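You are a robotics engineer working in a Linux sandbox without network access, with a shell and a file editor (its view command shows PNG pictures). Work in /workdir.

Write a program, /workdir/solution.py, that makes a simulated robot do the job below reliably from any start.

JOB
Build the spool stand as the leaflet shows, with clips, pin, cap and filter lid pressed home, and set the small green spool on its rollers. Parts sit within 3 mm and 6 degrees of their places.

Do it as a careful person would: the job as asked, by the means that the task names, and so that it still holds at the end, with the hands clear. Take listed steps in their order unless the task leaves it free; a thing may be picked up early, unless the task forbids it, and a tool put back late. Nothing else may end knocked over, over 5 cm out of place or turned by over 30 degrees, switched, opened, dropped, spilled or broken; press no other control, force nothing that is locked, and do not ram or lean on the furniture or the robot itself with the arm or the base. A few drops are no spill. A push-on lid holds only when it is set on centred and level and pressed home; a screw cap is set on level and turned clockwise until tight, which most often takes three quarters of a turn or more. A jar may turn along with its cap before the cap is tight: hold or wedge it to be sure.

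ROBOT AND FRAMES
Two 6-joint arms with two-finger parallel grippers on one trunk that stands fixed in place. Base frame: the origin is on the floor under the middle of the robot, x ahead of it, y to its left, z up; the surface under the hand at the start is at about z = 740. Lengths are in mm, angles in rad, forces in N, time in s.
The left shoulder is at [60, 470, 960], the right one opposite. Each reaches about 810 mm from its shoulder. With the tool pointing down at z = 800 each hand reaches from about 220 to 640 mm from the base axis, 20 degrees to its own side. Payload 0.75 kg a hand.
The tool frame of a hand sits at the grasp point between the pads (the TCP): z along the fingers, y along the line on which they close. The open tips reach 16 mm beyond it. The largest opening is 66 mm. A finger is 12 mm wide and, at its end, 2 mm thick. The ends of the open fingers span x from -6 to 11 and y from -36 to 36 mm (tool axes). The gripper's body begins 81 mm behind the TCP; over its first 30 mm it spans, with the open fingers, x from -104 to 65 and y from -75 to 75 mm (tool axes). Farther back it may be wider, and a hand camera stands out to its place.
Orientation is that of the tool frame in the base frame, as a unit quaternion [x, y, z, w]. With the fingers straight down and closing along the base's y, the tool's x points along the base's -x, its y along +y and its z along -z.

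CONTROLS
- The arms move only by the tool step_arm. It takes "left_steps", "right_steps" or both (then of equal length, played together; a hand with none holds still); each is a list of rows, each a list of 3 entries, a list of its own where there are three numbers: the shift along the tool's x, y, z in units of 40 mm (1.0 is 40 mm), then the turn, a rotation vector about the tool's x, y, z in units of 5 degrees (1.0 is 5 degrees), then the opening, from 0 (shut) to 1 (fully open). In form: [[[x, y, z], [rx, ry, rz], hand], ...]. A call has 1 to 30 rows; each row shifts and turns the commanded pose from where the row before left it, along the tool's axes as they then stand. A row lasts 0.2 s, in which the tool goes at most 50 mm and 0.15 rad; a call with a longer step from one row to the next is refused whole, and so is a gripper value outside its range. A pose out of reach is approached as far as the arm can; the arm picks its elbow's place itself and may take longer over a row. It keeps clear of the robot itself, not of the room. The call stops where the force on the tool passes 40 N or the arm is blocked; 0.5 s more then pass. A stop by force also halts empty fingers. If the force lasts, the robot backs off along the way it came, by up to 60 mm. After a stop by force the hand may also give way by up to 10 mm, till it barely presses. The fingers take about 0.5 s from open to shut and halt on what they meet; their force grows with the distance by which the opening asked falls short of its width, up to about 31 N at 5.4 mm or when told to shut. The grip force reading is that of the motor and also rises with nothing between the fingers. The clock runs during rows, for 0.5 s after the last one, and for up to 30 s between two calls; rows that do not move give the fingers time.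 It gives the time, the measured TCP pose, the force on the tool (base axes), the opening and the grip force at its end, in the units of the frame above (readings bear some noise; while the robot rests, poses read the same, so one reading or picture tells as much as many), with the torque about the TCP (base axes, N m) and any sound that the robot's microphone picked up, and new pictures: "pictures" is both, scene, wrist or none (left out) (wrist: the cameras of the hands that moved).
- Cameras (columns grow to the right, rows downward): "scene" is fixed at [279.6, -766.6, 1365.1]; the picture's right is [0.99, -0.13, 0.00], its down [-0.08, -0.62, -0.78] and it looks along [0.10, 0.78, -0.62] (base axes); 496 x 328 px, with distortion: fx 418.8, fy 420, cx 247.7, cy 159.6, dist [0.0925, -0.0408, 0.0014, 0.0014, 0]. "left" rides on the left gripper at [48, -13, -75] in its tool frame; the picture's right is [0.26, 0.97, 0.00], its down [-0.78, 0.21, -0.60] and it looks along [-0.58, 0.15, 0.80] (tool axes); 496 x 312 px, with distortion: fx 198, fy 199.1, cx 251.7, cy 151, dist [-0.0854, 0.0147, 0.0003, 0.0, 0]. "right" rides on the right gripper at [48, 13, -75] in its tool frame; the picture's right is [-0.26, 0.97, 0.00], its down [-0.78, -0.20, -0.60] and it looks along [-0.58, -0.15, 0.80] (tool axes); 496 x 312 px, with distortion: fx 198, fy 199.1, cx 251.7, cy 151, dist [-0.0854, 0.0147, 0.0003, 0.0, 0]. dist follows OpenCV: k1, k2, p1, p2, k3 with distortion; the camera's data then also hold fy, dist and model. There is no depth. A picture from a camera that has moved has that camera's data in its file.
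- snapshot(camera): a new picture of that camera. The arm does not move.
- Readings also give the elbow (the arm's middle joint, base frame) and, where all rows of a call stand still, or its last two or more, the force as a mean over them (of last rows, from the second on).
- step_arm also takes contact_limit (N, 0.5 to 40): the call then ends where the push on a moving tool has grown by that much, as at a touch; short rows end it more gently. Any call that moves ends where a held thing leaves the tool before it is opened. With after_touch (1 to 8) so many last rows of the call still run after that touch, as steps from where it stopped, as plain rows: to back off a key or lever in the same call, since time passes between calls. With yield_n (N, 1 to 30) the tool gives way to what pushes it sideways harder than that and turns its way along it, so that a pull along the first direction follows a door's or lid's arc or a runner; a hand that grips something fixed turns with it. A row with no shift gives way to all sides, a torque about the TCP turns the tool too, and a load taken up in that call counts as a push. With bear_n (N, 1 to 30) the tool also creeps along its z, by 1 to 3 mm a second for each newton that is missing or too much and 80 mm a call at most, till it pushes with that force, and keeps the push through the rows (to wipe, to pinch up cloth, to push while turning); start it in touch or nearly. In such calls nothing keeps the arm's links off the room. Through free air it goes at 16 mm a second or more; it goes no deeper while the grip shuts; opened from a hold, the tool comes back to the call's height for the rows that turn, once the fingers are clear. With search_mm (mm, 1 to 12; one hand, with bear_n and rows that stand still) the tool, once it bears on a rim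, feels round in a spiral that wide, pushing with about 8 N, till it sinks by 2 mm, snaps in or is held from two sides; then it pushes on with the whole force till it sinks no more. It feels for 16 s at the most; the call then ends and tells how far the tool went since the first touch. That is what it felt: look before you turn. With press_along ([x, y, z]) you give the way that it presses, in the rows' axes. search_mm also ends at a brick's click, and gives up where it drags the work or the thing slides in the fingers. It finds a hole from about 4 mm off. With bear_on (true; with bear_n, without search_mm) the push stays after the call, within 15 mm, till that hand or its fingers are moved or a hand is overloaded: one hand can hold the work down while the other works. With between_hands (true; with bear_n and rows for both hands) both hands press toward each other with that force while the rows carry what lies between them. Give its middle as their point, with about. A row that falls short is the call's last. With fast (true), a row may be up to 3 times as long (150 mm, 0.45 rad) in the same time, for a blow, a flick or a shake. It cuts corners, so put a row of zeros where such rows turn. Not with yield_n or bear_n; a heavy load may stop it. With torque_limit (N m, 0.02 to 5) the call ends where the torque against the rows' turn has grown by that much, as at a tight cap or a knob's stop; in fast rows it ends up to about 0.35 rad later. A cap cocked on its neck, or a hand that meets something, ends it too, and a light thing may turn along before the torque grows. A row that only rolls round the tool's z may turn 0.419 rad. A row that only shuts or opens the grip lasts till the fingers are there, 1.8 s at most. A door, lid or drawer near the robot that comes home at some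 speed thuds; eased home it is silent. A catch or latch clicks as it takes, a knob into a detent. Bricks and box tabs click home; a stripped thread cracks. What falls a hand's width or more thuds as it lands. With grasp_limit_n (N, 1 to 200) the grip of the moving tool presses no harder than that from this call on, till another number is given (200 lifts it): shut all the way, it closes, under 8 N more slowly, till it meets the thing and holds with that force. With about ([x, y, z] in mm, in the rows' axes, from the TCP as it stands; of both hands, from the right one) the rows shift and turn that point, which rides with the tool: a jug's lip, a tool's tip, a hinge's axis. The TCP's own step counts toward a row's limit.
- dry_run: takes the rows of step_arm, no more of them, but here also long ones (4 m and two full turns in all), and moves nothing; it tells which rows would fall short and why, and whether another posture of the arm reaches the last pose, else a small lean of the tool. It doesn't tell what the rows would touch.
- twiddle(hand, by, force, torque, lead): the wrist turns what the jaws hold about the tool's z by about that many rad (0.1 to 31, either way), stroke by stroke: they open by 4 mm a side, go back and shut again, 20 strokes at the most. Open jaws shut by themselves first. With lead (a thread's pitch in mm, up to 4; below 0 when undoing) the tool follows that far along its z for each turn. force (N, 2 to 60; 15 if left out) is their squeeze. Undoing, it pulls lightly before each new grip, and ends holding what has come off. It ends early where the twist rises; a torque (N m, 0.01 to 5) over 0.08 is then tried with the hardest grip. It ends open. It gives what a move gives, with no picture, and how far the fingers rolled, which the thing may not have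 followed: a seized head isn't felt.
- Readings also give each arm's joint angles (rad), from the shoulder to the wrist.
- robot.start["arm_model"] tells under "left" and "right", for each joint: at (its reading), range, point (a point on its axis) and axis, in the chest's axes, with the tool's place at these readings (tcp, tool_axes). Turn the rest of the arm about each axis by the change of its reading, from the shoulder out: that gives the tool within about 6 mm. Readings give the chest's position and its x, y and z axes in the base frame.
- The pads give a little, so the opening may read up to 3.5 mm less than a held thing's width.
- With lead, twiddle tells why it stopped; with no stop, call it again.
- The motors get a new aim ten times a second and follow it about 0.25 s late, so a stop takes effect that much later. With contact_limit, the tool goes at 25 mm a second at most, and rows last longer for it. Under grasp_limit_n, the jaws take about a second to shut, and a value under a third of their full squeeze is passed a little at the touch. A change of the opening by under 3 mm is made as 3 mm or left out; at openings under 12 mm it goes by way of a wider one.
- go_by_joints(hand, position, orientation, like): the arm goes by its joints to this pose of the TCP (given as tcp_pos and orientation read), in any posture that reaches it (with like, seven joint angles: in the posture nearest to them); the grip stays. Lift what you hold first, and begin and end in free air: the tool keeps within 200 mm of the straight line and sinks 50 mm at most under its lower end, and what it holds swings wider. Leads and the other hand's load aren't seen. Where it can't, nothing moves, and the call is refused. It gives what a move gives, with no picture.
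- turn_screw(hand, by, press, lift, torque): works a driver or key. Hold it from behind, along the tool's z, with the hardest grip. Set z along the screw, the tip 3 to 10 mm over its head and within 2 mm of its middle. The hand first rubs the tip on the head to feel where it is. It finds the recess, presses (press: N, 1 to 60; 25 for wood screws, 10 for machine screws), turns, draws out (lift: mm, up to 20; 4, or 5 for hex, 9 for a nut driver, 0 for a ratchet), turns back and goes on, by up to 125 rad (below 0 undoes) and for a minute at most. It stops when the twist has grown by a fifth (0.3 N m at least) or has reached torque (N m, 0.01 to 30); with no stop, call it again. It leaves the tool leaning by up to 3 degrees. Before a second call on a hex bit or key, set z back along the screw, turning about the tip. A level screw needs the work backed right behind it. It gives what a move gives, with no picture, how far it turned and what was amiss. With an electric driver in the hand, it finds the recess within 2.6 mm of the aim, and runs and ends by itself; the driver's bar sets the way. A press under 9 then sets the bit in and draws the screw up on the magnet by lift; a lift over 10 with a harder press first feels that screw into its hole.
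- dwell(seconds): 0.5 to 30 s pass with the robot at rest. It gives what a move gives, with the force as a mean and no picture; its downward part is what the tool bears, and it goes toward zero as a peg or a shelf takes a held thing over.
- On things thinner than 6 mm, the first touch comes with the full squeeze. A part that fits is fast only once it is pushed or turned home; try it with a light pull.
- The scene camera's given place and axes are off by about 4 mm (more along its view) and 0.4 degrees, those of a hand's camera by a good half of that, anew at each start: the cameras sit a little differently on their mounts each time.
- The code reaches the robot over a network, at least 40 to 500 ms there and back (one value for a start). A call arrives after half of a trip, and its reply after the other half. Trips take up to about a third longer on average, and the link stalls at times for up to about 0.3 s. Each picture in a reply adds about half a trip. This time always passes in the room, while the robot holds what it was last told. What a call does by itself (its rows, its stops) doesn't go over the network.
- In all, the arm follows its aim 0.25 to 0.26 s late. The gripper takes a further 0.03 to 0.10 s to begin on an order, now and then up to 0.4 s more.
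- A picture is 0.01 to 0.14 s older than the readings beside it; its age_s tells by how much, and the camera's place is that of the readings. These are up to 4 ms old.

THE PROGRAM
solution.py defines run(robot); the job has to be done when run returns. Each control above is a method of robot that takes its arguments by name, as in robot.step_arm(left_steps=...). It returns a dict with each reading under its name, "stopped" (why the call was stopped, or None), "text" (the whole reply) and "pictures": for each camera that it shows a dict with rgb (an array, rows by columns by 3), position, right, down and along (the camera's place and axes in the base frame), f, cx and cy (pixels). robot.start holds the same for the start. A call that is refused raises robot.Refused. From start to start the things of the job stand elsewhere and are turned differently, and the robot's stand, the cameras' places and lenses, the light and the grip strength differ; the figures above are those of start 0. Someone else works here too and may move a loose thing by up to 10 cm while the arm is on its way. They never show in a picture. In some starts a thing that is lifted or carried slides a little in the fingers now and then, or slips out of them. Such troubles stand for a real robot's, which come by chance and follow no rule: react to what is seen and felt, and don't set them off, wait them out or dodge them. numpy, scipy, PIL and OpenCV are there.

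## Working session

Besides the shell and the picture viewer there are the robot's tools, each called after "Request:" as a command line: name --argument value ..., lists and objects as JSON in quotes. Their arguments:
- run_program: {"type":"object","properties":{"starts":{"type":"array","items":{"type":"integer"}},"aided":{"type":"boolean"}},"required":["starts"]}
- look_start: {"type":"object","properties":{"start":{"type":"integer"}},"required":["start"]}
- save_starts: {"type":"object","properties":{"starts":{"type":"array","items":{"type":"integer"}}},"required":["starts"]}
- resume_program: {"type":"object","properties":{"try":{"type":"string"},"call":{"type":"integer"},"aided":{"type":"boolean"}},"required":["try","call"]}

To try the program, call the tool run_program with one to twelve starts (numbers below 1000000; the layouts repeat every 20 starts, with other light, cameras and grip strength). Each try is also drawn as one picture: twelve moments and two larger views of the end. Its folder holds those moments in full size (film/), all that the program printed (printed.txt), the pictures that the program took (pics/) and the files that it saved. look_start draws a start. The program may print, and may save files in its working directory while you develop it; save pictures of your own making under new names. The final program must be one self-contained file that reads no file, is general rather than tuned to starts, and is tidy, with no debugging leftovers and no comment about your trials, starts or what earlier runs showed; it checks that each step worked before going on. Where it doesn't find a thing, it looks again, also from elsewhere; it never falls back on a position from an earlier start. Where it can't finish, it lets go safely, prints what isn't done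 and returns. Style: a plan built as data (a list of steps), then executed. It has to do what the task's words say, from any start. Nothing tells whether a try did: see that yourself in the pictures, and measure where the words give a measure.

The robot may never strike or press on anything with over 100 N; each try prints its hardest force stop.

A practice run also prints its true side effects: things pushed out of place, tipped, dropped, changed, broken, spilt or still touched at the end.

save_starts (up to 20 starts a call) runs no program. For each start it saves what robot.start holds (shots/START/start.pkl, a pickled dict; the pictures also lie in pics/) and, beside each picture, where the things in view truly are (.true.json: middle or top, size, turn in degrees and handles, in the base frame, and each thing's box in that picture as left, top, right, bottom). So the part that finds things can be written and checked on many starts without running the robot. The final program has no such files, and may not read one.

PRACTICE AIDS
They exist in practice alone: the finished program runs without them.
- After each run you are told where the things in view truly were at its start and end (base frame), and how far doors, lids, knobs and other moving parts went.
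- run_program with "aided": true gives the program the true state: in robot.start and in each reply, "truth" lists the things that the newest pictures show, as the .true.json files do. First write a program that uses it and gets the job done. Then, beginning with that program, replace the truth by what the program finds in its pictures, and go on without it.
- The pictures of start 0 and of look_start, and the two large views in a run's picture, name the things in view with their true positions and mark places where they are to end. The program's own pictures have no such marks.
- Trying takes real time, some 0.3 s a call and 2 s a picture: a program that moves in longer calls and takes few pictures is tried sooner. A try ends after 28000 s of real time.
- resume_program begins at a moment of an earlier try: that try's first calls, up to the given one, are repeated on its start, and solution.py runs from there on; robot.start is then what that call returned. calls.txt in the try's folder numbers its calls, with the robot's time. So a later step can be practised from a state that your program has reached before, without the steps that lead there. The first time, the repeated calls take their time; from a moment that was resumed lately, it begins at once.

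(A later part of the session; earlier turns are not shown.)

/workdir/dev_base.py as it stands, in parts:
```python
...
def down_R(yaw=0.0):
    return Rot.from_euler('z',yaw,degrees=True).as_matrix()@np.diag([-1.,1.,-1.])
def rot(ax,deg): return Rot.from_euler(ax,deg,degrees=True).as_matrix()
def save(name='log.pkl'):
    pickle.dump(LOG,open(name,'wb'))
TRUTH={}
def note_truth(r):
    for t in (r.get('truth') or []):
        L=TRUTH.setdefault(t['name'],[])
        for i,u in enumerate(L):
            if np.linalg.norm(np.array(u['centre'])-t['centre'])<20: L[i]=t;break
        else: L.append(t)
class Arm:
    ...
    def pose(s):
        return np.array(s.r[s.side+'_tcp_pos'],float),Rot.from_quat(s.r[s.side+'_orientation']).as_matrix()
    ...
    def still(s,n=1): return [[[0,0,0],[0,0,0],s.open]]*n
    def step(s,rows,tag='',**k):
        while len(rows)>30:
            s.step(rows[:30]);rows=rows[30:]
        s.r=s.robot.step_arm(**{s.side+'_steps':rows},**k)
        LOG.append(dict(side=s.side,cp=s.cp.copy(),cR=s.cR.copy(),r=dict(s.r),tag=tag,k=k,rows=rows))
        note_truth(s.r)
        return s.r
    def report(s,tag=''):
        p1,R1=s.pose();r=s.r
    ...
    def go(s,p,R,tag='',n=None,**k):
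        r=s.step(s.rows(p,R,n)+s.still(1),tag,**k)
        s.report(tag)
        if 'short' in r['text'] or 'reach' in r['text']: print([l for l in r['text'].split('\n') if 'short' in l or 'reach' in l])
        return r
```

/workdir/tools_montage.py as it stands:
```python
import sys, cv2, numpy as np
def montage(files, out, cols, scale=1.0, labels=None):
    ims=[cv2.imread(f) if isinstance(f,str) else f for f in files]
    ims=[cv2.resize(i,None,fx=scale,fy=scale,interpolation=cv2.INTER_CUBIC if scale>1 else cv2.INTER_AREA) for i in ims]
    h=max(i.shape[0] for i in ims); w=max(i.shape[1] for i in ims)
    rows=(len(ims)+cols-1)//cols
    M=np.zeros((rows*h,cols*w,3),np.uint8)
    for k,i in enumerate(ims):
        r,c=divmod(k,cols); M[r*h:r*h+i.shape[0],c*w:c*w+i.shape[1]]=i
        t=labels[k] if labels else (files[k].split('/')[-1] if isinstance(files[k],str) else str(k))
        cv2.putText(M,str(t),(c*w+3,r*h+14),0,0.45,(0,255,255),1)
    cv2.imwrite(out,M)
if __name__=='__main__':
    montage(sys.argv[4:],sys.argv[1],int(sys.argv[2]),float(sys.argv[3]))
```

View /workdir/tmp/a.png

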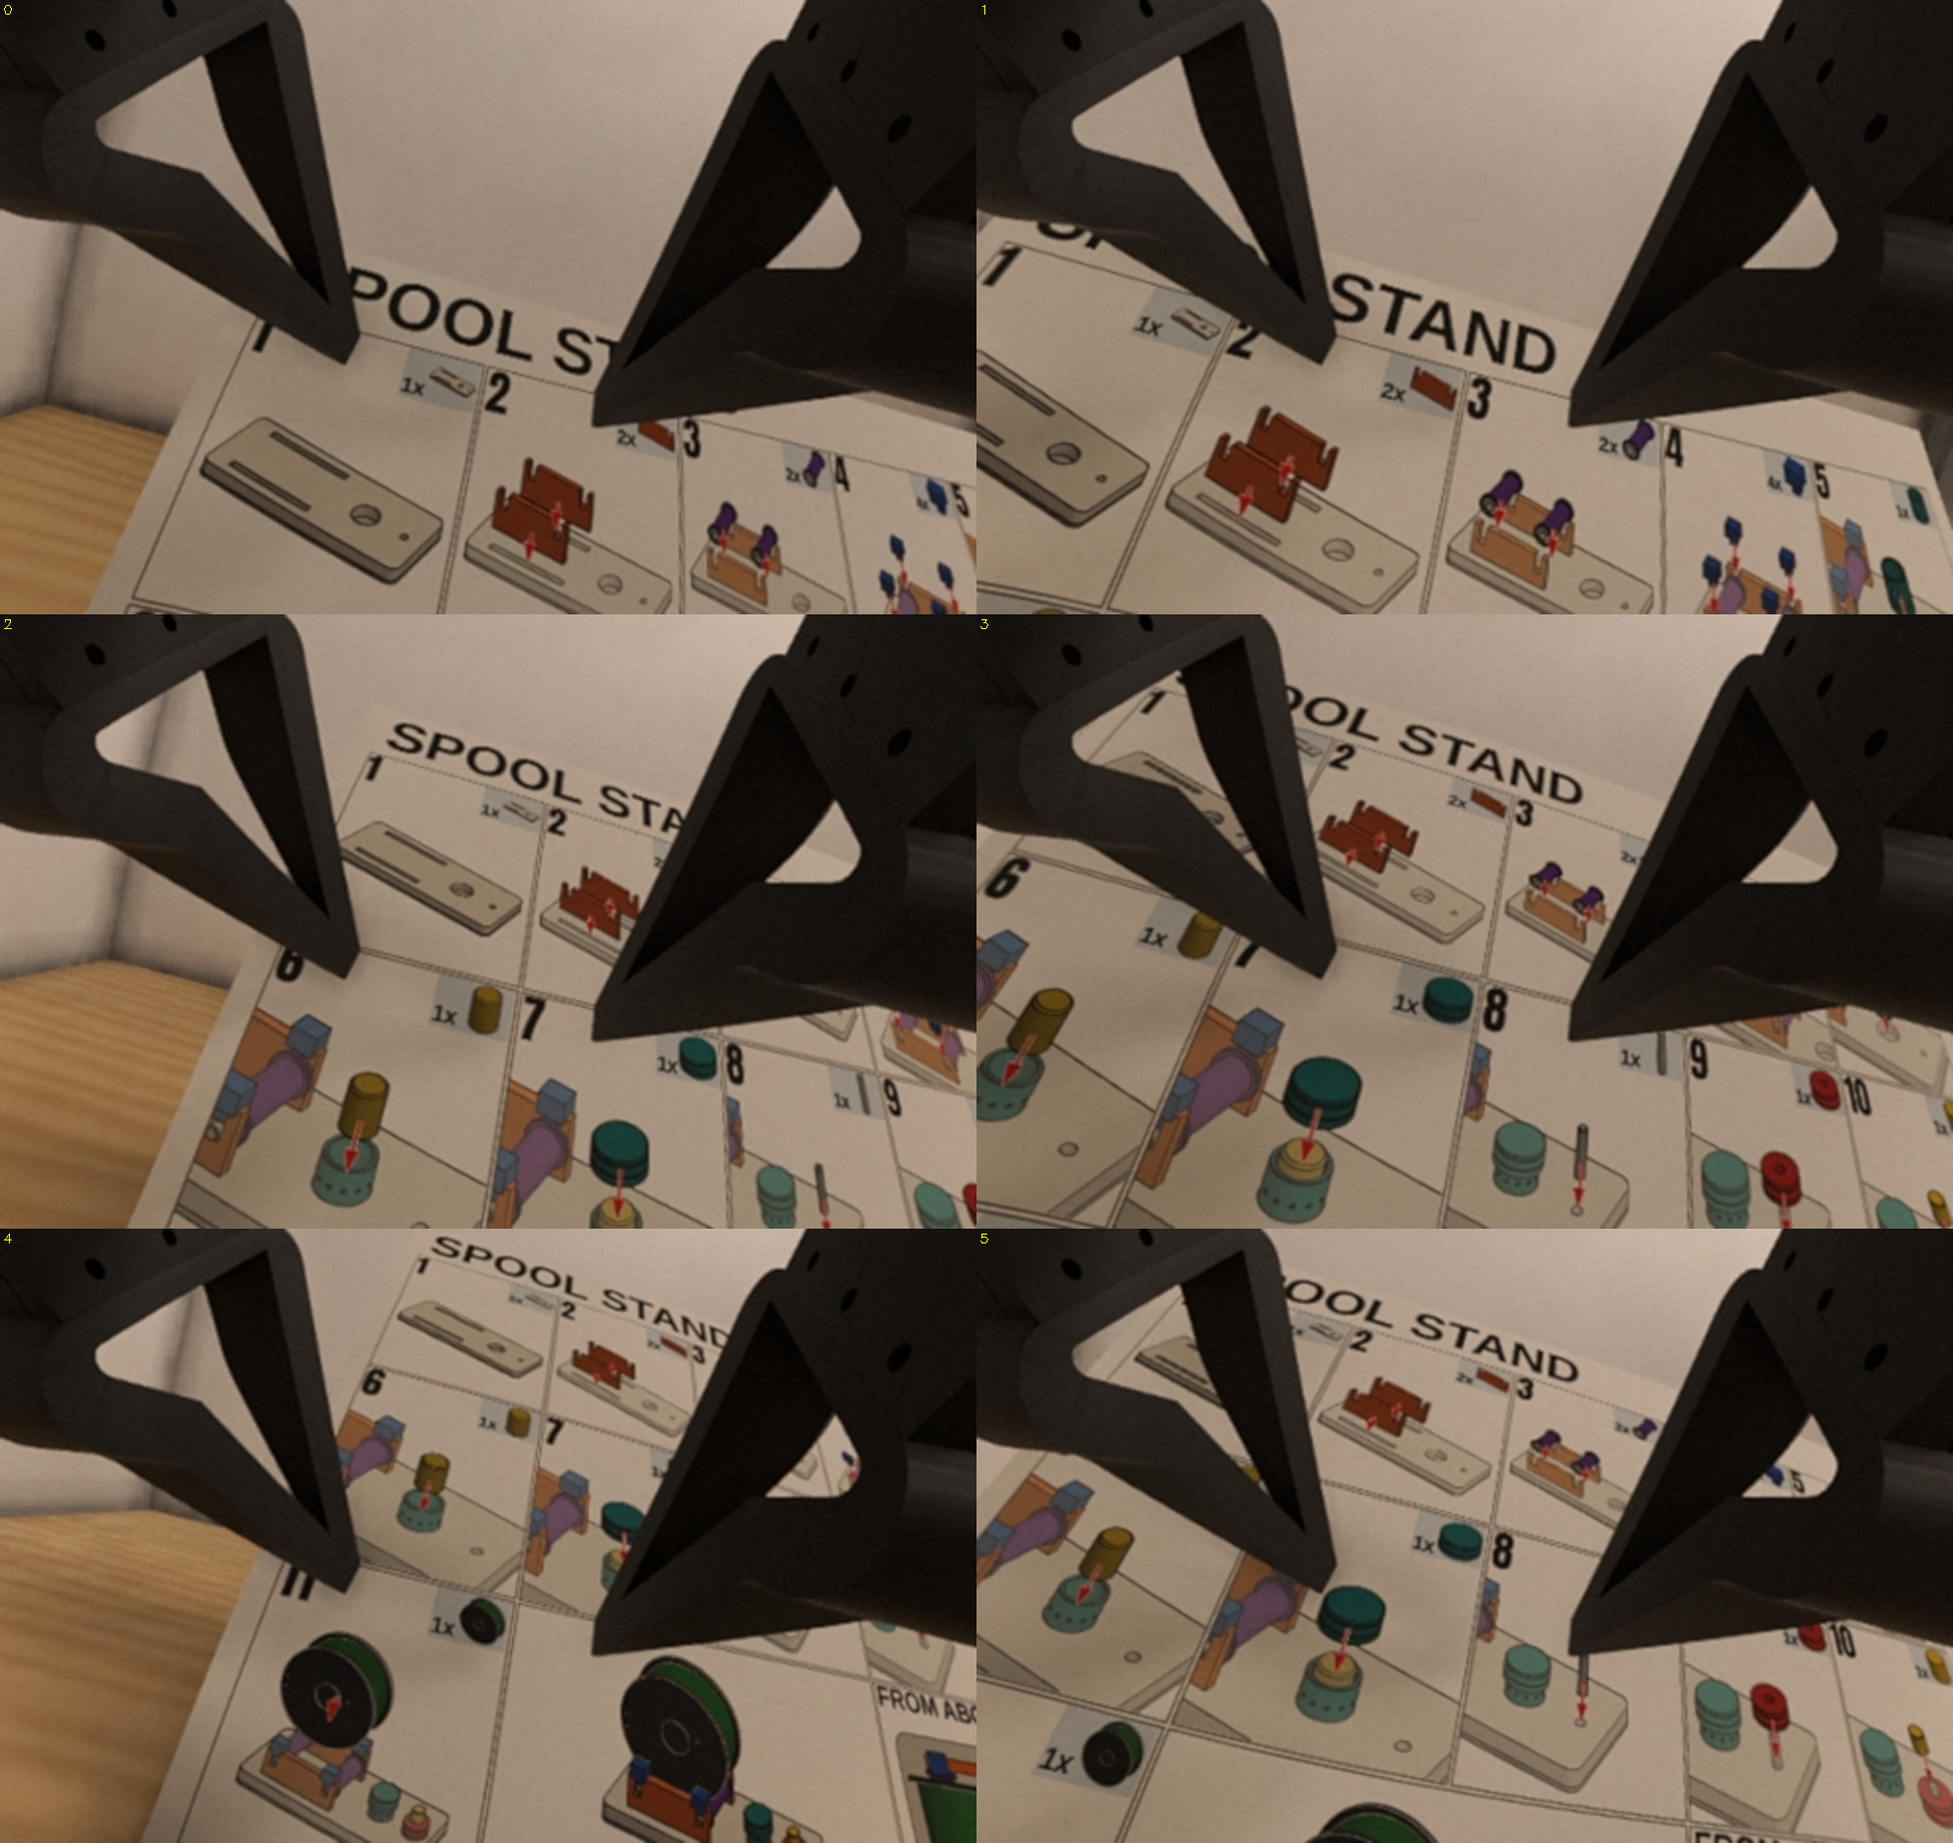

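```bash
cd /workdir; cat > dev_kin.py <<'E'
UPPER,BEND,FORE,HAND=305.94,0.1974,300.0,200.0
LIM=np.array([[-3.054,3.054],[-1.815,1.2217],[0.035,3.107],[-3.054,3.054],[-1.8326,2.199],[-3.054,3.054]])
def _Rz(a): c,s=np.cos(a),np.sin(a);return np.array([[c,-s,0],[s,c,0],[0,0,1.]])
def _Ry(a): c,s=np.cos(a),np.sin(a);return np.array([[c,0,s],[0,1.,0],[-s,0,c]])
def shoulder(side): return np.array([60.,470. if side=='left' else -470.,960.])
def fk(side,q):
    g=-1 if side=='left' else 1
    A=_Rz(g*q[0]);e=shoulder(side)+A@_Ry(q[1]+BEND)@[0,0,UPPER]
    B=A@_Ry(q[1]+q[2]);w=e+B@[0,0,FORE]
    R=B@_Rz(g*q[3])@_Ry(q[4])@_Rz(g*q[5])
    return w+R@[0,0,HAND],R
def ik(side,p,R):
    g=-1 if side=='left' else 1
    w=np.asarray(p)-R[:,2]*HAND-shoulder(side)
    r=np.hypot(w[0],w[1]);d=np.linalg.norm(w)
    if d>UPPER+FORE-0.5: return None
    az=np.arctan2(w[1],w[0])
    a=np.arccos((UPPER**2+d*d-FORE**2)/(2*UPPER*d));b=np.arccos((FORE**2+d*d-UPPER**2)/(2*FORE*d))
    t=np.arctan2(r,w[2]);q1=t-a-BEND;q2=t+b-q1
    M=(_Rz(az)@_Ry(q1+q2)).T@R
    q4=np.arccos(np.clip(M[2,2],-1,1));q3=np.arctan2(M[1,2],M[0,2]);q5=np.arctan2(M[2,1],-M[2,0])
    return np.array([g*az,q1,q2,g*q3,q4,g*q5])
def ok(side,p,R,m=0.03):
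    q=ik(side,p,R)
    return q is not None and (q>LIM[:,0]+m).all() and (q<LIM[:,1]-m).all()
E
cat > tmp/t.py <<'E'
exec(open('dev_base.py').read());exec(open('dev_kin.py').read())
Lg=pickle.load(open('runs/004_start19/log.pkl','rb'))
for l in Lg:
    s=l['side'];r=l['r'];q=np.delete(r[s+'_joint angles'],2)
    p,R=fk(s,q);Rm=Rot.from_quat(r[s+'_orientation']).as_matrix()
    qq=ik(s,r[s+'_tcp_pos'],Rm);qc=ik(s,l['cp'],l['cR'])
    print(s,q,p-r[s+'_tcp_pos'],np.degrees(Rot.from_matrix(R@Rm.T).as_rotvec()),None if qc is None else (qc-q)*1000)
E
python3 tmp/t.py
```

```text
right [ 0.39 -0.12  1.92  0.    1.35  0.39] [ 0.1   0.13 -0.23] [-0.08  0.01  0.08] [ 3.34 -6.63  2.57 -3.   -1.34  1.34]
left [ 0.88  0.38  1.43 -0.45  1.04  1.04] [ 0.22 -0.61 -0.39] [-0.04  0.07  0.  ] [ -1.13 -16.52   4.32 -11.57   2.15  10.49]
left [ 0.16  0.05  1.93  0.49  0.34 -0.58] [ 0.49 -0.23  0.26] [ 0.04 -0.02  0.09] [ -2.13  -8.36   0.97 -30.78  -6.86  19.29]
left [ 0.12  0.42  1.47  0.46  0.44 -0.56] [ 0.22 -0.05 -0.62] [ 0.05 -0.   -0.09] [ -1.73   0.74 -12.79 -34.26  -4.69  26.44]
left [ 0.13  0.41  1.75  1.01  0.21 -1.13] [ 0.83 -0.66  0.42] [-0.01 -0.02 -0.17] [  6.37 -12.59  10.72 -47.17 -13.54  36.18]
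left [ 0.14  0.46  1.97  2.37  0.23 -2.5 ] [ 1.02  0.26 -0.43] [ 0.02 -0.04  0.01] [  4.17  -1.65  12.26  25.14  -5.3  -38.09]
left [ 0.28  0.47  1.38  0.14  0.43 -0.17] [ 0.67  0.08 -0.49] [ 0.13  0.07 -0.06] [  5.62   0.92  -6.7  -29.61  -4.82  22.78]
left [ 0.31  0.47  1.67  0.27  0.15 -0.28] [ 0.52 -0.07 -0.34] [ 0.06  0.03 -0.09] [  6.99 -17.82   7.28 -82.13  -6.67  71.45]
left [ 0.33  0.47  1.78  0.58  0.03 -0.58] [ 0.6  -0.34 -0.55] [0.09 0.01 0.  ] [   16.91    37.09   123.6   2544.57   109.77 -2546.07]
left [ 0.15  0.09  1.78  0.38  0.48 -0.47] [ 0.57 -0.68 -0.99] [ 0.08  0.1  -0.11] [  12.87  -40.36  153.97   76.22 -142.86  -87.71]
left [ 0.35 -0.07  1.73  0.01  1.5   0.34] [ 0.76 -0.26 -0.05] [ 0.02 -0.03 -0.  ] [  45.34  -56.63  185.57  -12.   -145.34   48.34]
right [ 0.97  0.99  0.25 -0.39  1.39  0.7 ] [ 0.3   0.1  -0.52] [-0.06  0.06 -0.01] None
right [ 0.97  1.01  0.23 -0.39  1.4   0.69] [ 0.57 -0.12 -1.1 ] [-0.1   0.11 -0.02] None
right [ 1.06  0.74  0.99 -0.51  1.01  0.99] [ 0.18  0.46 -0.06] [0.01 0.02 0.06] None
right [ 1.16  0.7   1.27 -0.64  0.86  1.25] [ 0.5   0.37 -1.06] [-0.05 -0.01  0.11] None
right [ 0.89  0.54  1.14 -0.41  0.99  0.78] [ 0.7   0.24 -0.47] [-0.07 -0.03 -0.02] None
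right [ 0.98  0.46  1.45 -0.55  0.81  1.03] [ 0.2   0.07 -0.62] [-0.01  0.06 -0.02] None
right [ 1.1   0.46  1.67 -0.73  0.69  1.35] [-0.12  0.02 -1.19] [-0.2   0.09  0.02] None
right [ 1.15  0.65  0.76 -0.48  1.32  0.93] [-0.24  0.58 -0.36] [-0.09  0.11  0.1 ] None
right [ 0.02 -0.72  2.   -0.01  2.09  0.1 ] [0.1  0.17 0.14] [-0.02  0.01  0.04] [ 375.34  594.37  -86.43   10.   -735.34  293.34]
```

```bash
cd /workdir; cat dev_base.py dev_kin.py - > solution.py <<'E'
def run(robot):
    L=Arm(robot,'left');Rr=Arm(robot,'right');note_truth(robot.start)
    Rt=rot('y',-30)@down_R(0)
    Rr.go([300,-400,1000],down_R(0))
    L.go([450,120,980],Rt,pictures='both')
    lf=TRUTH['spool stand leaflet'][0];print(lf)
    c=np.array(lf['centre']);yaw=lf['yaw']+90
    Y=rot('z',yaw)
    up=Y@np.array([np.sin(np.radians(30)),0,np.cos(np.radians(30))]);left=Y@np.array([0,1.,0]);nrm=np.cross(up,left)
    if nrm[0]>0:nrm=-nrm
    R=rot('z',yaw-25)@rot('y',-35)@down_R(0)
    for u,v in ((10,70),(-70,70),(-140,70),(-140,-15),(-70,-15),(-120,-95),(20,-95)):
        p=c+left*u+up*v+nrm*50
        if ok('left',p,R): L.go(p,R,pictures='wrist',tag='leaf')
        else: print('no',p)
    L.go([420,200,1000],down_R(0))
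    def view(arm,name,c,yaw,tilt,dist,side=0):
        R=rot('z',yaw)@rot('y',-tilt)@down_R(0)
        cam=np.array([48,-13 if arm is L else 13,-75.])
        p=np.array(c)-R@cam/np.linalg.norm(cam)*-dist
        if not ok(arm.side,p,R): print('no',name,yaw,tilt);return
        arm.go(arm.cp+[0,0,50],arm.cR)
        arm.go(p+[0,0,50],R)
        arm.go(p,R,pictures='wrist',tag=name)
    T=lambda n:sorted([np.array(t['centre']) for t in TRUTH[n]],key=lambda c:c[0]+c[1]*0.3)
    ch=T('side cheek');ro=T('spool roller')
    view(L,'cheek',ch[0]+[0,-30,20],0,35,45)
    view(L,'cheek',ch[0]+[0,0,20],0,35,60)
    view(L,'cheek',ch[0]+[0,-30,20],0,0,40)
    view(L,'roller',ro[0]+[-20,0,10],0,35,70)
    view(L,'roller',ro[0]+[0,0,10],0,0,45)
    view(L,'roller',ro[0]+[0,0,10],60,0,45)
    L.go(L.cp+[0,0,120],L.cR)
    b=T('spool stand base')[0]
    view(L,'base',b+[8,60,10],-30,0,50)
    view(L,'base',b+[-8,-50,10],-30,0,50)
    L.go([300,300,1000],down_R(0))
    cl=T('axle clip')
    view(Rr,'clip',cl[0],0,35,70)
    view(Rr,'clip',cl[0],80,35,70)
    view(Rr,'clip',cl[0],30,0,45)
    for n in ['filter pot','filter wad','filter lid','pin cap','guide pulley','pulley pin']:
        view(Rr,n,T(n)[0]+[0,0,15],30,15,50)
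    save()
E
```

```text
(no output)
```

Request:
run_program --starts '[19]' --aided true

```text
start 19: the program ran to its end; ended at 97 s after 62 calls; force stops 0; side effects: none; picture: runs/005_start19/film.png
truly, at the start (base frame, mm): spool stand base middle [333.0, 90.0, 750.0], turned 81.0 degrees; side cheek middle [310.0, 447.0, 770.0], turned -90.0 degrees; spool roller middle [329.0, 358.0, 758.0], turned -90.0 degrees; side cheek middle [370.0, 447.0, 770.0], turned -90.0 degrees; spool roller middle [329.0, 303.0, 758.0], turned -90.0 degrees; filter pot middle [432.0, -132.0, 761.0], turned -92.0 degrees; filter wad middle [429.0, -202.0, 759.0], turned -92.0 degrees; guide pulley middle [504.0, -205.0, 751.0], turned -92.0 degrees; small green spool middle [455.0, 393.0, 814.0], turned -90.0 degrees; axle clip middle [357.0, -124.0, 756.0], turned -92.0 degrees; axle clip middle [355.0, -179.0, 756.0], turned -92.0 degrees; axle clip middle [353.0, -234.0, 756.0], turned -92.0 degrees; axle clip middle [350.0, -289.0, 756.0], turned -92.0 degrees; filter lid middle [426.0, -277.0, 752.0], turned -92.0 degrees; pulley pin middle [507.0, -135.0, 764.0], turned -92.0 degrees; pin cap middle [501.0, -280.0, 751.0], turned -92.0 degrees
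truly, at the end (base frame, mm): spool stand base middle [333.0, 90.0, 750.0], turned 81.0 degrees; side cheek middle [310.0, 447.0, 770.0], turned -90.0 degrees; spool roller middle [329.0, 358.0, 758.0], turned -90.0 degrees; spool roller middle [329.0, 303.0, 758.0], turned -90.0 degrees; filter pot middle [432.0, -132.0, 761.0], turned -92.0 degrees; filter wad middle [429.0, -202.0, 759.0], turned -92.0 degrees; guide pulley middle [504.0, -205.0, 751.0], turned -92.0 degrees; small green spool middle [455.0, 393.0, 814.0], turned -90.0 degrees; axle clip middle [357.0, -124.0, 756.0], turned -92.0 degrees; filter lid middle [426.0, -277.0, 752.0], turned -92.0 degrees; pulley pin middle [507.0, -135.0, 764.0], turned -92.0 degrees; pin cap middle [501.0, -280.0, 751.0], turned -92.0 degrees; spool stand fittings tray middle [434.0, -212.0, 748.0], turned -92.0 degrees; spool stand parts tray middle [395.0, 392.0, 746.0], turned -90.0 degrees; spool stand leaflet middle [666.0, 232.0, 873.0], turned -90.0 degrees
16.69 -27.27  -0.81] F [-1.5, 0.9, -2.5] None t 71.4
["right hand out of reach, approached as far as the arm can: row 2 (row 2: the arm can't take that pose from this posture; short by 5.0 mm and 0.105 rad)"]
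right clip [ 326.  -295.4  793.5] err [ 1.8  5.  -0.9] [ 16.73 -27.48  -0.22] F [-4.8, -0.3, 4.1] None t 72.8
right  [ 326.  -295.4  843.5] err [-16.2  -8.5 -10.9] [ 17.06 -27.77  -0.78] F [4.3, 6.1, -3.1] None t 74.3
right  [ 396.7 -144.   859.3] err [-42.  -29.6  60.5] [ 16.35 -27.72  -0.94] F [-2.4, -6.8, 3.4] None t 76.6
right filter pot [ 396.7 -144.   809.3] err [-22.4 -13.2  67.1] [ 16.45 -27.44  -0.46] F [-5.4, -5.2, 3.4] None t 77.8
right  [ 396.7 -144.   859.3] err [-39.4 -25.9  58.6] [ 16.56 -27.48  -1.3 ] F [5.6, 5.9, -4.0] None t 79.0
right  [ 393.7 -214.   857.3] err [-34.9 -19.8  39.8] [ 16.58 -27.51  -0.45] F [5.3, 6.2, -1.7] None t 80.4
right filter wad [ 393.7 -214.   807.3] err [-16.6  -8.8  48.8] [ 16.47 -27.16  -0.36] F [-5.6, -2.4, 3.5] None t 81.7
right  [ 393.7 -214.   857.3] err [-34.7 -21.3  40.4] [ 16.61 -27.62  -1.28] F [5.7, 5.2, -4.2] None t 83.0
right  [ 390.7 -289.   850.3] err [-30.6 -11.6  21.9] [ 15.12 -28.3   -0.52] F [4.0, 4.0, -2.5] None t 84.4
right filter lid [ 390.7 -289.   800.3] err [-9.4 -2.7 30.5] [ 14.17 -28.23  -0.94] F [-4.4, -5.2, 5.3] None t 85.6
right  [ 390.7 -289.   850.3] err [-30.1 -11.9  21. ] [ 14.87 -28.22  -0.69] F [5.7, 3.2, -5.6] None t 86.8
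right  [ 465.7 -292.   849.3] err [-105.2   -9.    21.9] [ 14.87 -28.22  -0.69] F [3.7, 2.6, -4.6] None t 87.6
['right hand out of reach, approached as far as the arm can: row 1 (row 1: joint 4, 6 at its end (1 is at the shoulder); short by 25.0 mm and 0.035 rad)']
right pin cap [ 465.7 -292.   799.3] err [-83.1   1.3  31.5] [ 14.28 -28.24  -0.79] F [-3.9, -3.7, 3.8] None t 88.8
right  [ 465.7 -292.   849.3] err [-102.8   -8.7   21.8] [ 15.07 -28.4   -0.91] F [5.3, 3.9, -4.9] None t 90.1
right  [ 468.7 -217.   849.3] err [-110.3  -17.9   43.9] [ 14.76 -28.12  -0.95] F [-4.1, -6.1, -0.1] None t 91.5
right guide pulley [ 468.7 -217.   799.3] err [-89.3  -2.4  51.4] [ 14.66 -27.76  -0.15] F [-5.8, -3.3, 4.1] None t 92.7
right  [ 468.7 -217.   849.3] err [-106.2  -14.5   42.6] [ 14.8  -28.22  -1.07] F [6.1, 4.2, -3.7] None t 94.0
right  [ 471.7 -147.   862.3] err [-119.6  -22.8   58.9] [ 14.63 -28.11  -1.  ] F [-3.8, -7.0, -1.0] None t 95.3
right pulley pin [ 471.7 -147.   812.3] err [-96.9  -7.5  67.5] [ 14.54 -28.17  -0.16] F [-5.9, -4.4, 3.6] None t 96.6
```

```bash
cd /workdir; grep -n -B1 "reach\|^no" runs/005_start19/printed.txt | cut -c1-220 | head -30; python3 -c "
import cv2,numpy as np,pickle
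from tools_montage import *
Lg=pickle.load(open('runs/005_start19/log.pkl','rb'))
ims=[l['r']['pictures']['left']['rgb'][::-1,::-1,::-1][60:,100:400].copy() for l in Lg if l['tag']=='leaf' and l['side']=='left']
montage([ims[i] for i in (0,1,2,3,5,6)],'tmp/a.png',3,2.2)
ims=[l['r']['pictures'][l['side']]['rgb'][::-1,::-1,::-1][60:,100:400].copy() for l in Lg if l['tag'] in ('cheek','roller','base','clip')]
montage(ims[:9],'tmp/b.png',3,2.2)
"
```

```text
5-left leaf [657.7 162.  958.6] err [-2.  -0.2 -1.5] [-0.28  0.61 -0.21] F [-17.8, 7.8, -2.8] None t 8.2
6:no [657.7   92.   958.62]
--
17-left cheek [255.1 438.3 812.6] err [ 1.5 -4.7 51.5] [-1.13 -0.64 -0.24] F [0.5, -2.1, 3.9] None t 26.3
18:["left hand out of reach, approached as far as the arm can: row 1 (row 1: the arm would meet the robot's body; short by 23.0 mm and 0.0 rad)"]
--
43-right  [ 328.9 -350.3  832.4] err [-23.6  45.    0.5] [ -0.17  -0.55 -46.  ] F [3.6, 4.2, -4.3] None t 67.9
44:['right hand out of reach, approached as far as the arm can: row 6 (row 6: joint 4, 6 at its end (1 is at the shoulder); short by 7.0 mm and 0.105 rad)']
--
47-right  [ 326.  -295.4  843.5] err [-20.3 -11.6 -12.9] [ 16.69 -27.27  -0.81] F [-1.5, 0.9, -2.5] None t 71.4
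48:["right hand out of reach, approached as far as the arm can: row 2 (row 2: the arm can't take that pose from this posture; short by 5.0 mm and 0.105 rad)"]
--
60-right  [ 465.7 -292.   849.3] err [-105.2   -9.    21.9] [ 14.87 -28.22  -0.69] F [3.7, 2.6, -4.6] None t 87.6
61:['right hand out of reach, approached as far as the arm can: row 1 (row 1: joint 4, 6 at its end (1 is at the shoulder); short by 25.0 mm and 0.035 rad)']Traceback (most recent call last):
  File "<string>", line 6, in <module>
    montage([ims[i] for i in (0,1,2,3,5,6)],'tmp/a.png',3,2.2)
             ~~~^^^
IndexError: list index out of range
```

View /workdir/tmp/a.png

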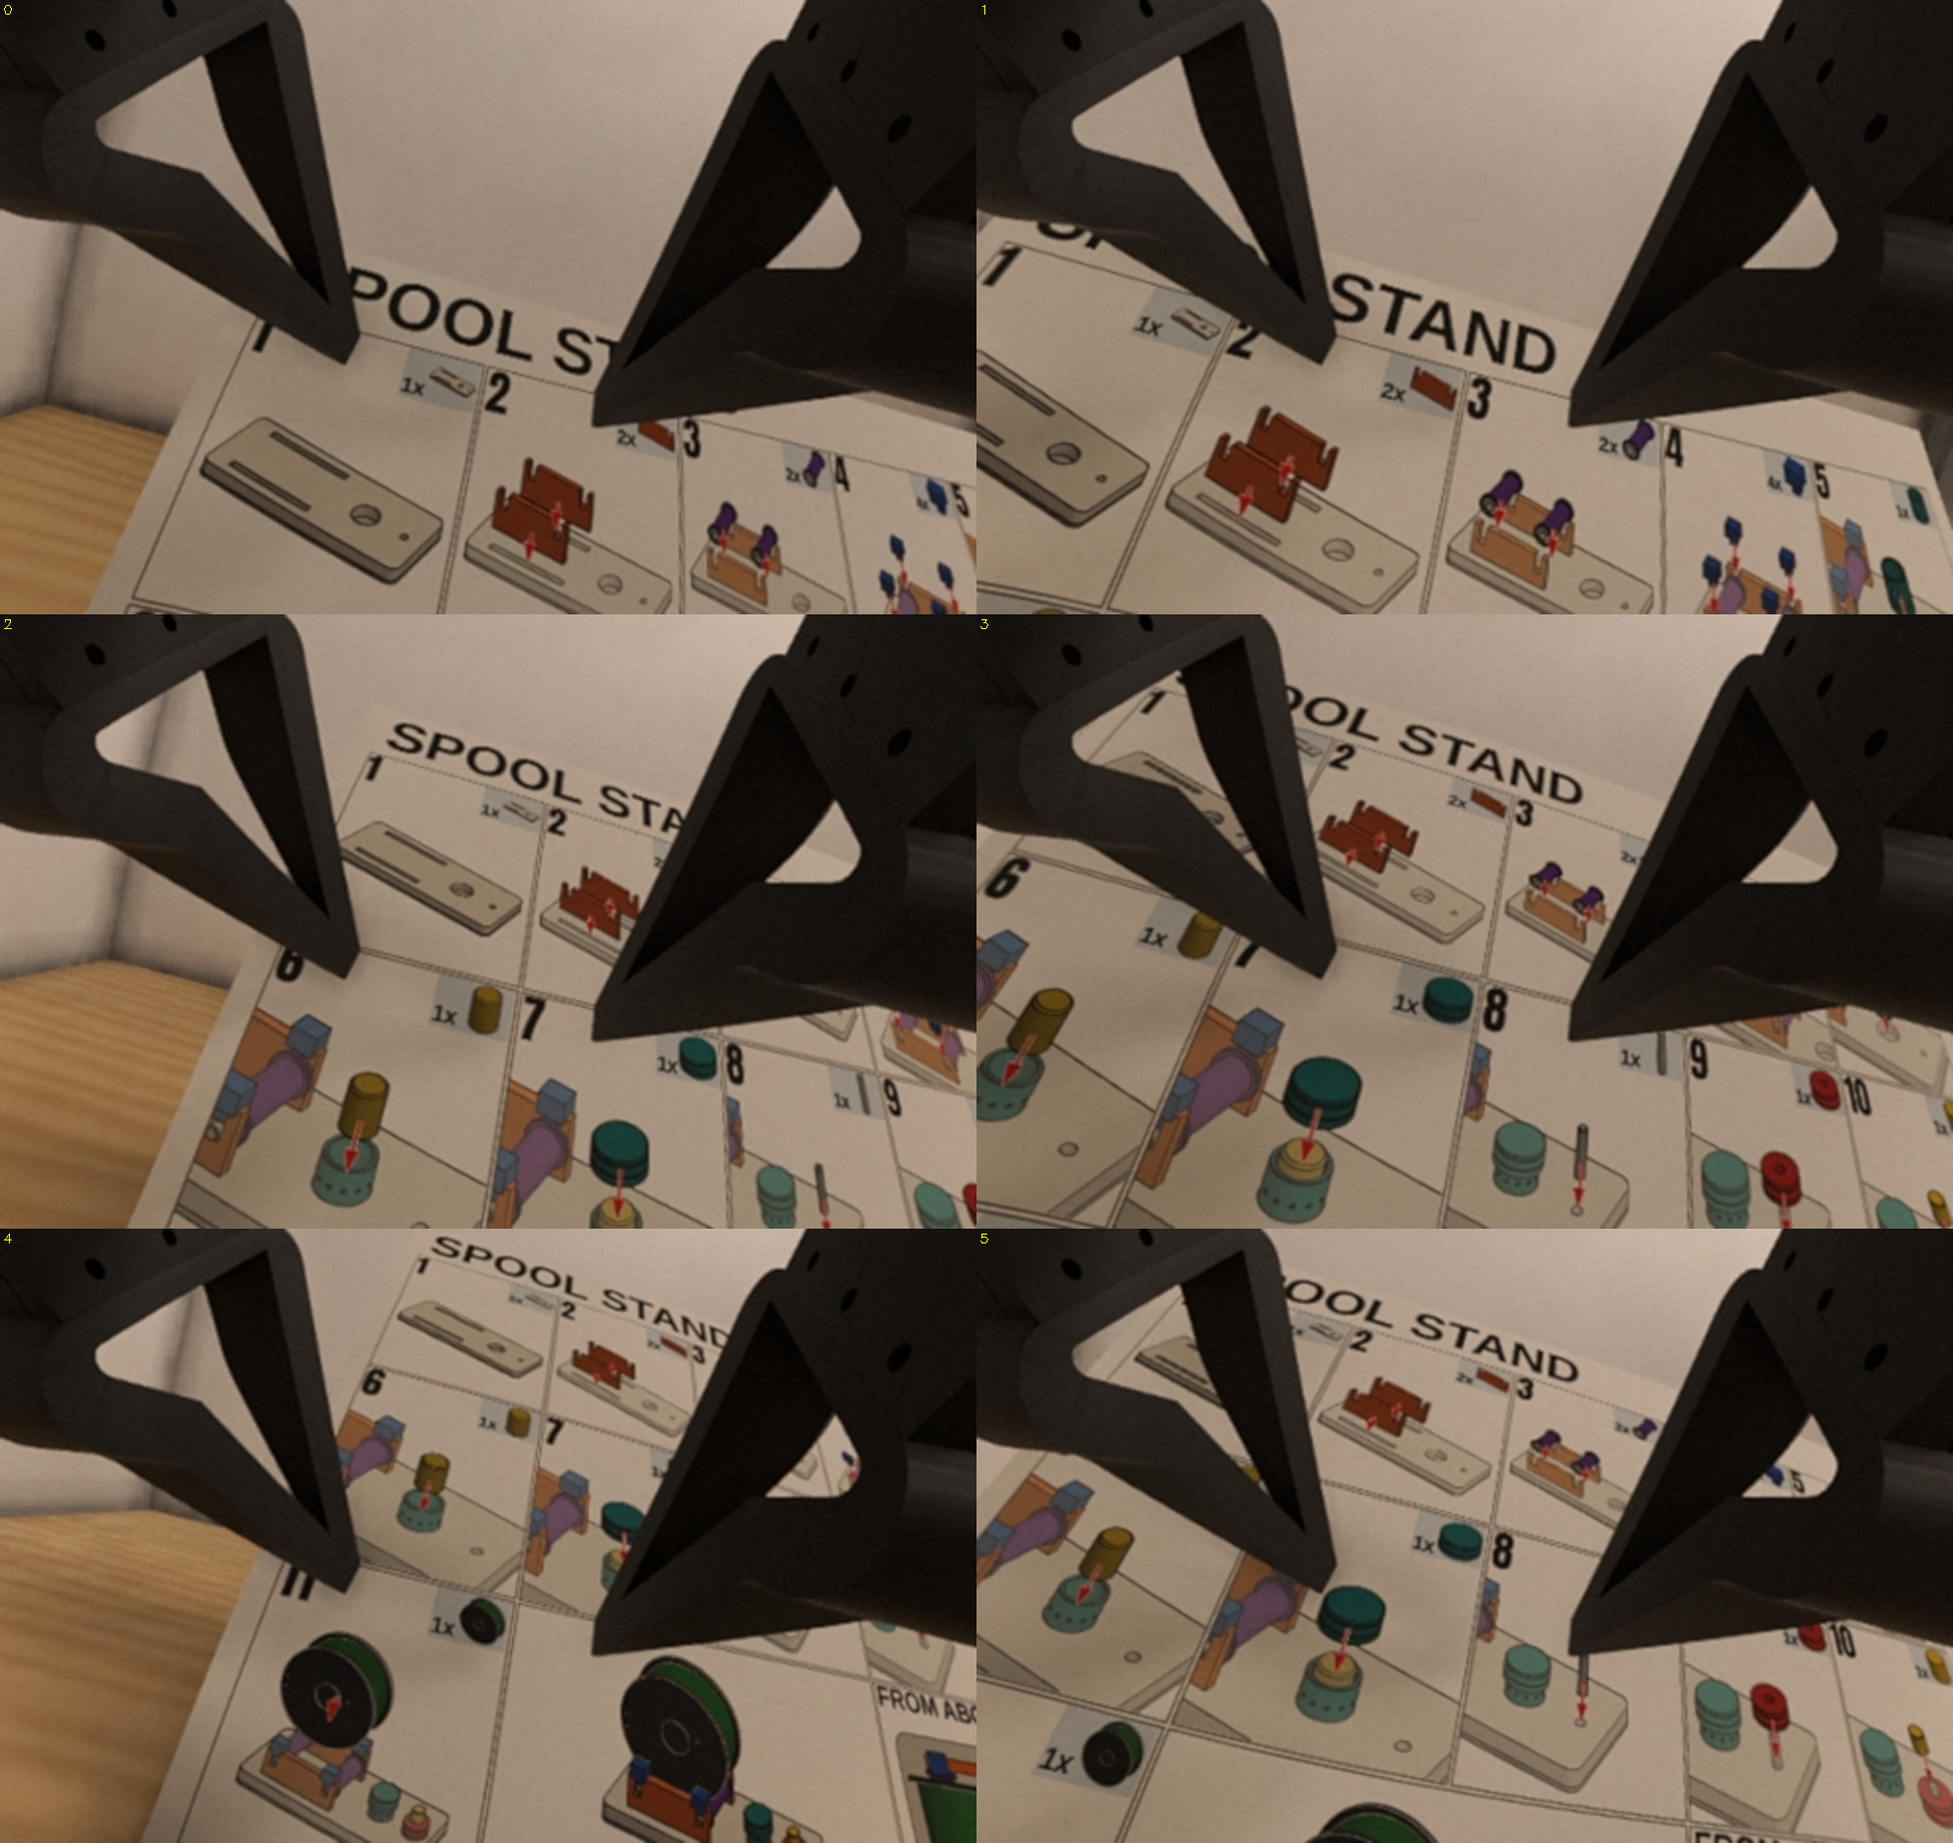

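View /workdir/tmp/b.png

```text
The path /workdir/tmp/b.png does not exist. Please provide a valid path.
```

```bash
cd /workdir; python3 -c "
import cv2,numpy as np,pickle
from tools_montage import *
Lg=pickle.load(open('runs/005_start19/log.pkl','rb'))
ims=[l['r']['pictures']['left']['rgb'][::-1,::-1,::-1][100:,100:400].copy() for l in Lg if l['tag']=='leaf' and l['side']=='left']
ims+=[l['r']['pictures'][l['side']]['rgb'][::-1,::-1,::-1][100:,100:400].copy() for l in Lg if l['tag'] in ('cheek','roller','base','clip')][:7]
montage(ims[:12],'tmp/a.png',3,2.0)
"
```

```text
(no output)
```

View /workdir/tmp/a.png

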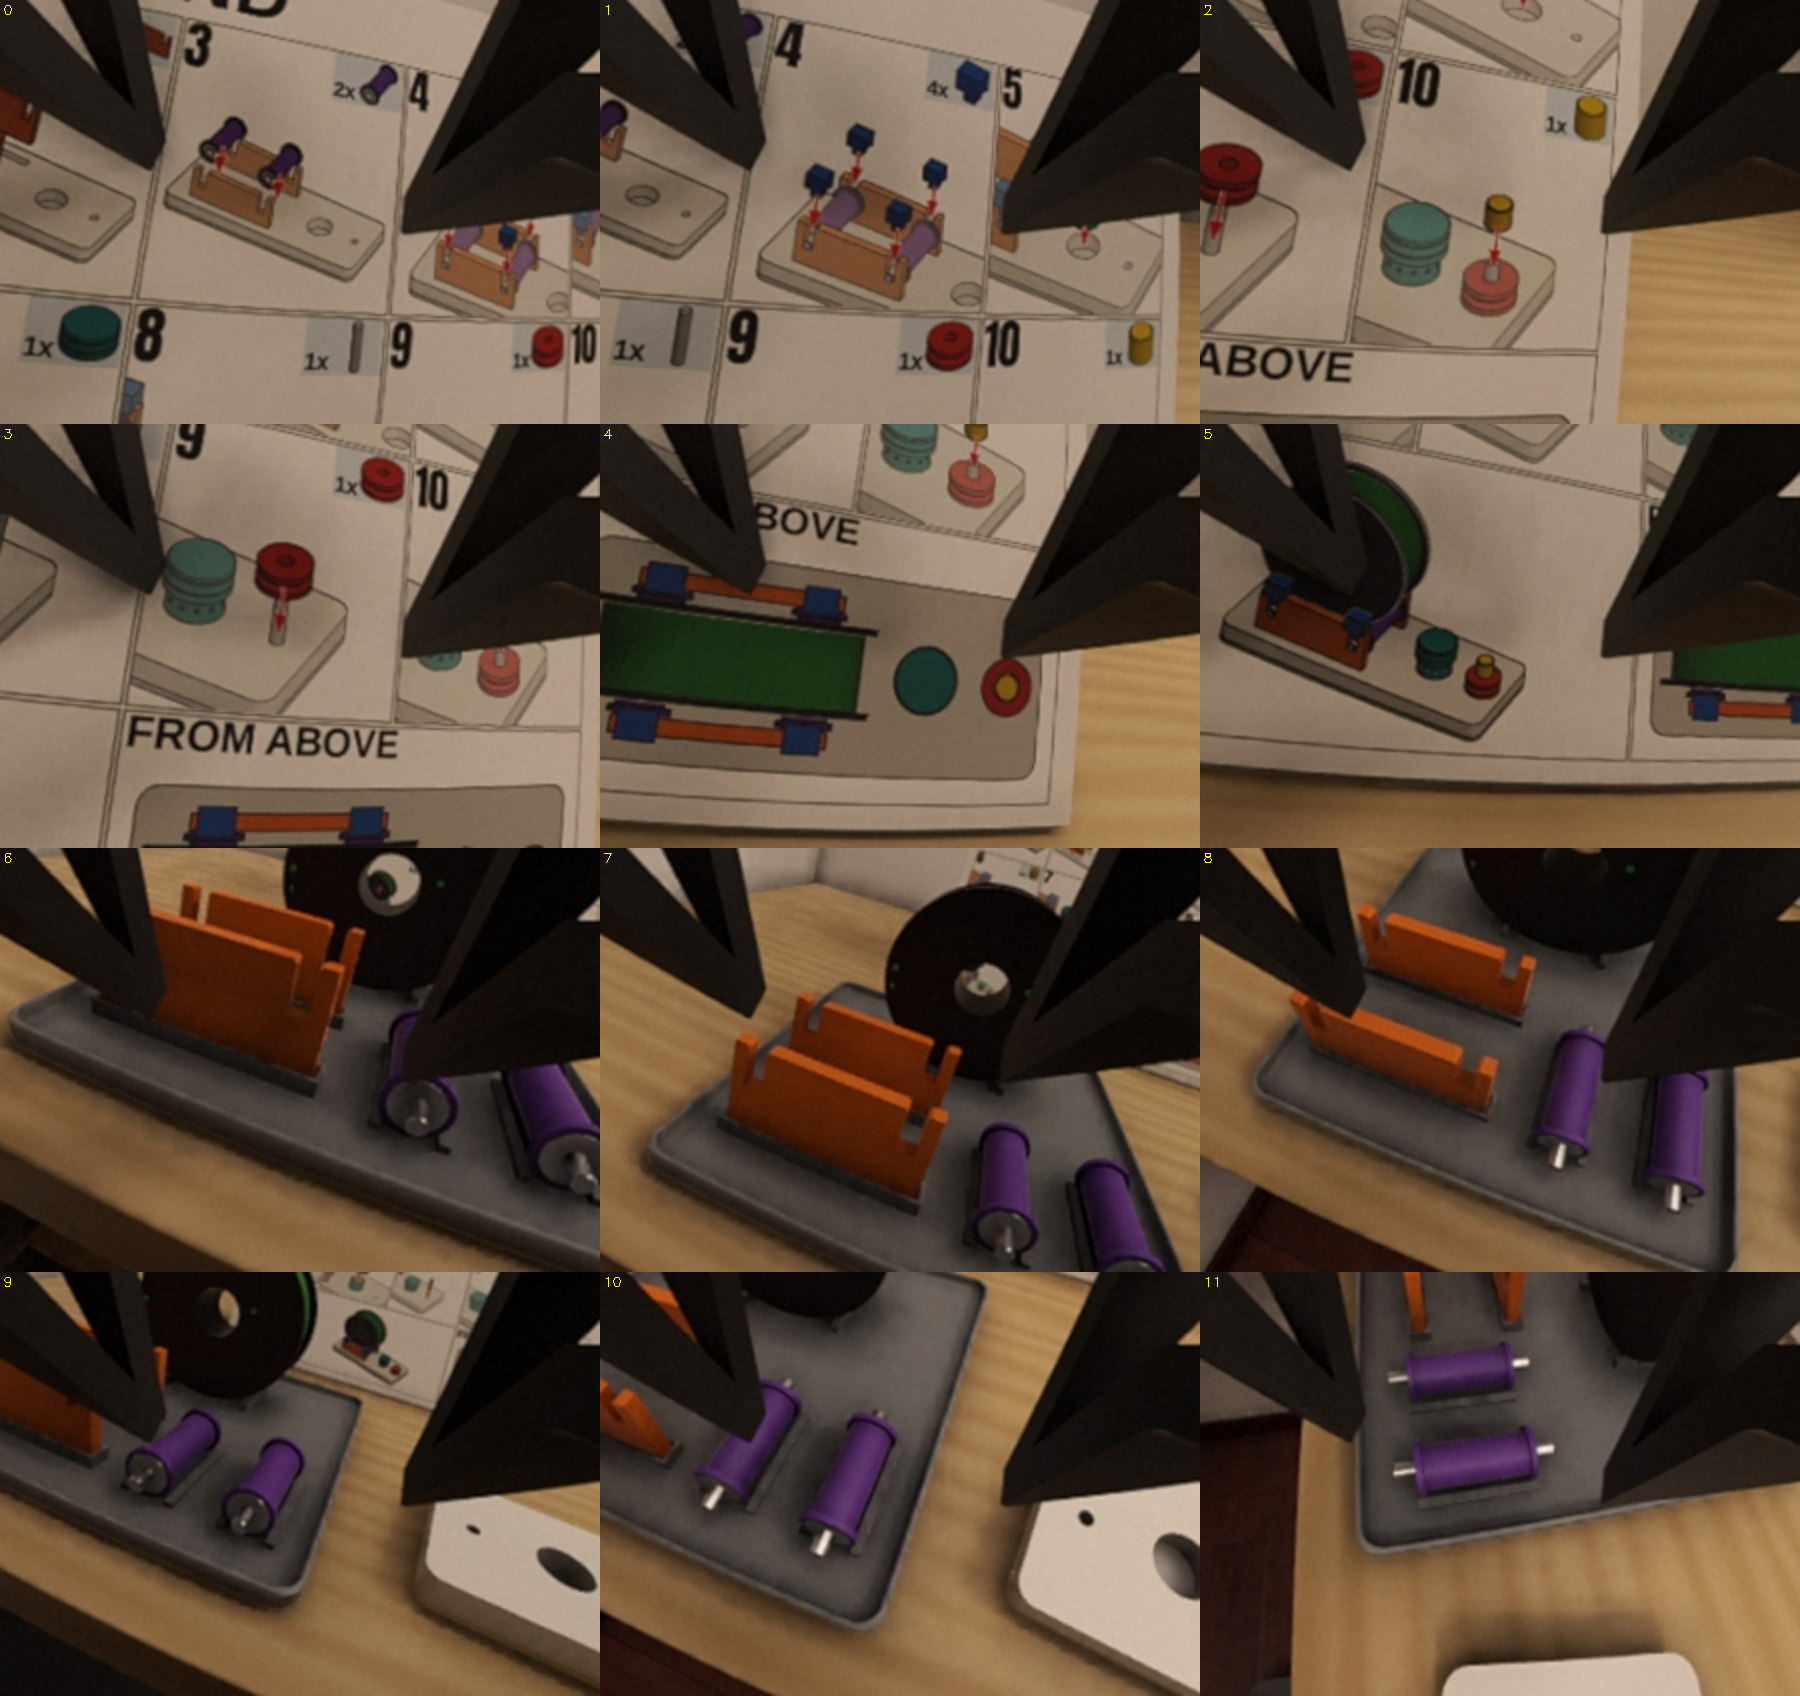

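```bash
cd /workdir; python3 - <<'E'
s=open('dev_base.py').read()
s=s.replace("""        note_truth(s.r)
""","""        note_truth(s.r)
        if 'out of reach' in s.r['text'] or s.r['stopped']: s.cp,s.cR=s.pose()
""")
open('dev_base.py','w').write(s)
E
cat dev_base.py dev_kin.py - > solution.py <<'E'
def run(robot):
    L=Arm(robot,'left');Rr=Arm(robot,'right');note_truth(robot.start)
    L.go([300,400,1000],down_R(0))
    for arm,P in ((Rr,[400,-50,850]),(L,[380,100,850])):
        arm.go(P,down_R(0))
        q0=ik(arm.side,arm.cp,arm.cR)
        seq=list(np.arange(2,32,2))+list(np.arange(28,-32,-2))+list(np.arange(-28,12,2))
        for a in seq:
            p,R=fk(arm.side,q0+a*0.001*np.array([1,1,1,1.5,1.5,1.5]))
            arm.step(arm.rows(p,R,1)+arm.still(1),tag='sweep')
        rng=np.random.default_rng(0)
        for k in range(12):
            qt=q0+rng.uniform(-0.01,0.01,6)
            rows=[]
            N=[8,14][k%2]
            for i in range(N):
                a=0.03*(1-i/N)*(-1)**i
                rows+=arm.rows(*fk(arm.side,qt+a*np.array([0.5,0.7,-0.7,1,1,1])),1)
                rows+=arm.still(1)
            rows+=arm.rows(*fk(arm.side,qt),1)+arm.still(1)
            arm.step(rows,tag='dither%d'%N)
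        arm.go([330,np.sign(P[1])*350,1000],down_R(0))
    save()
E
```

```text
(no output)
```

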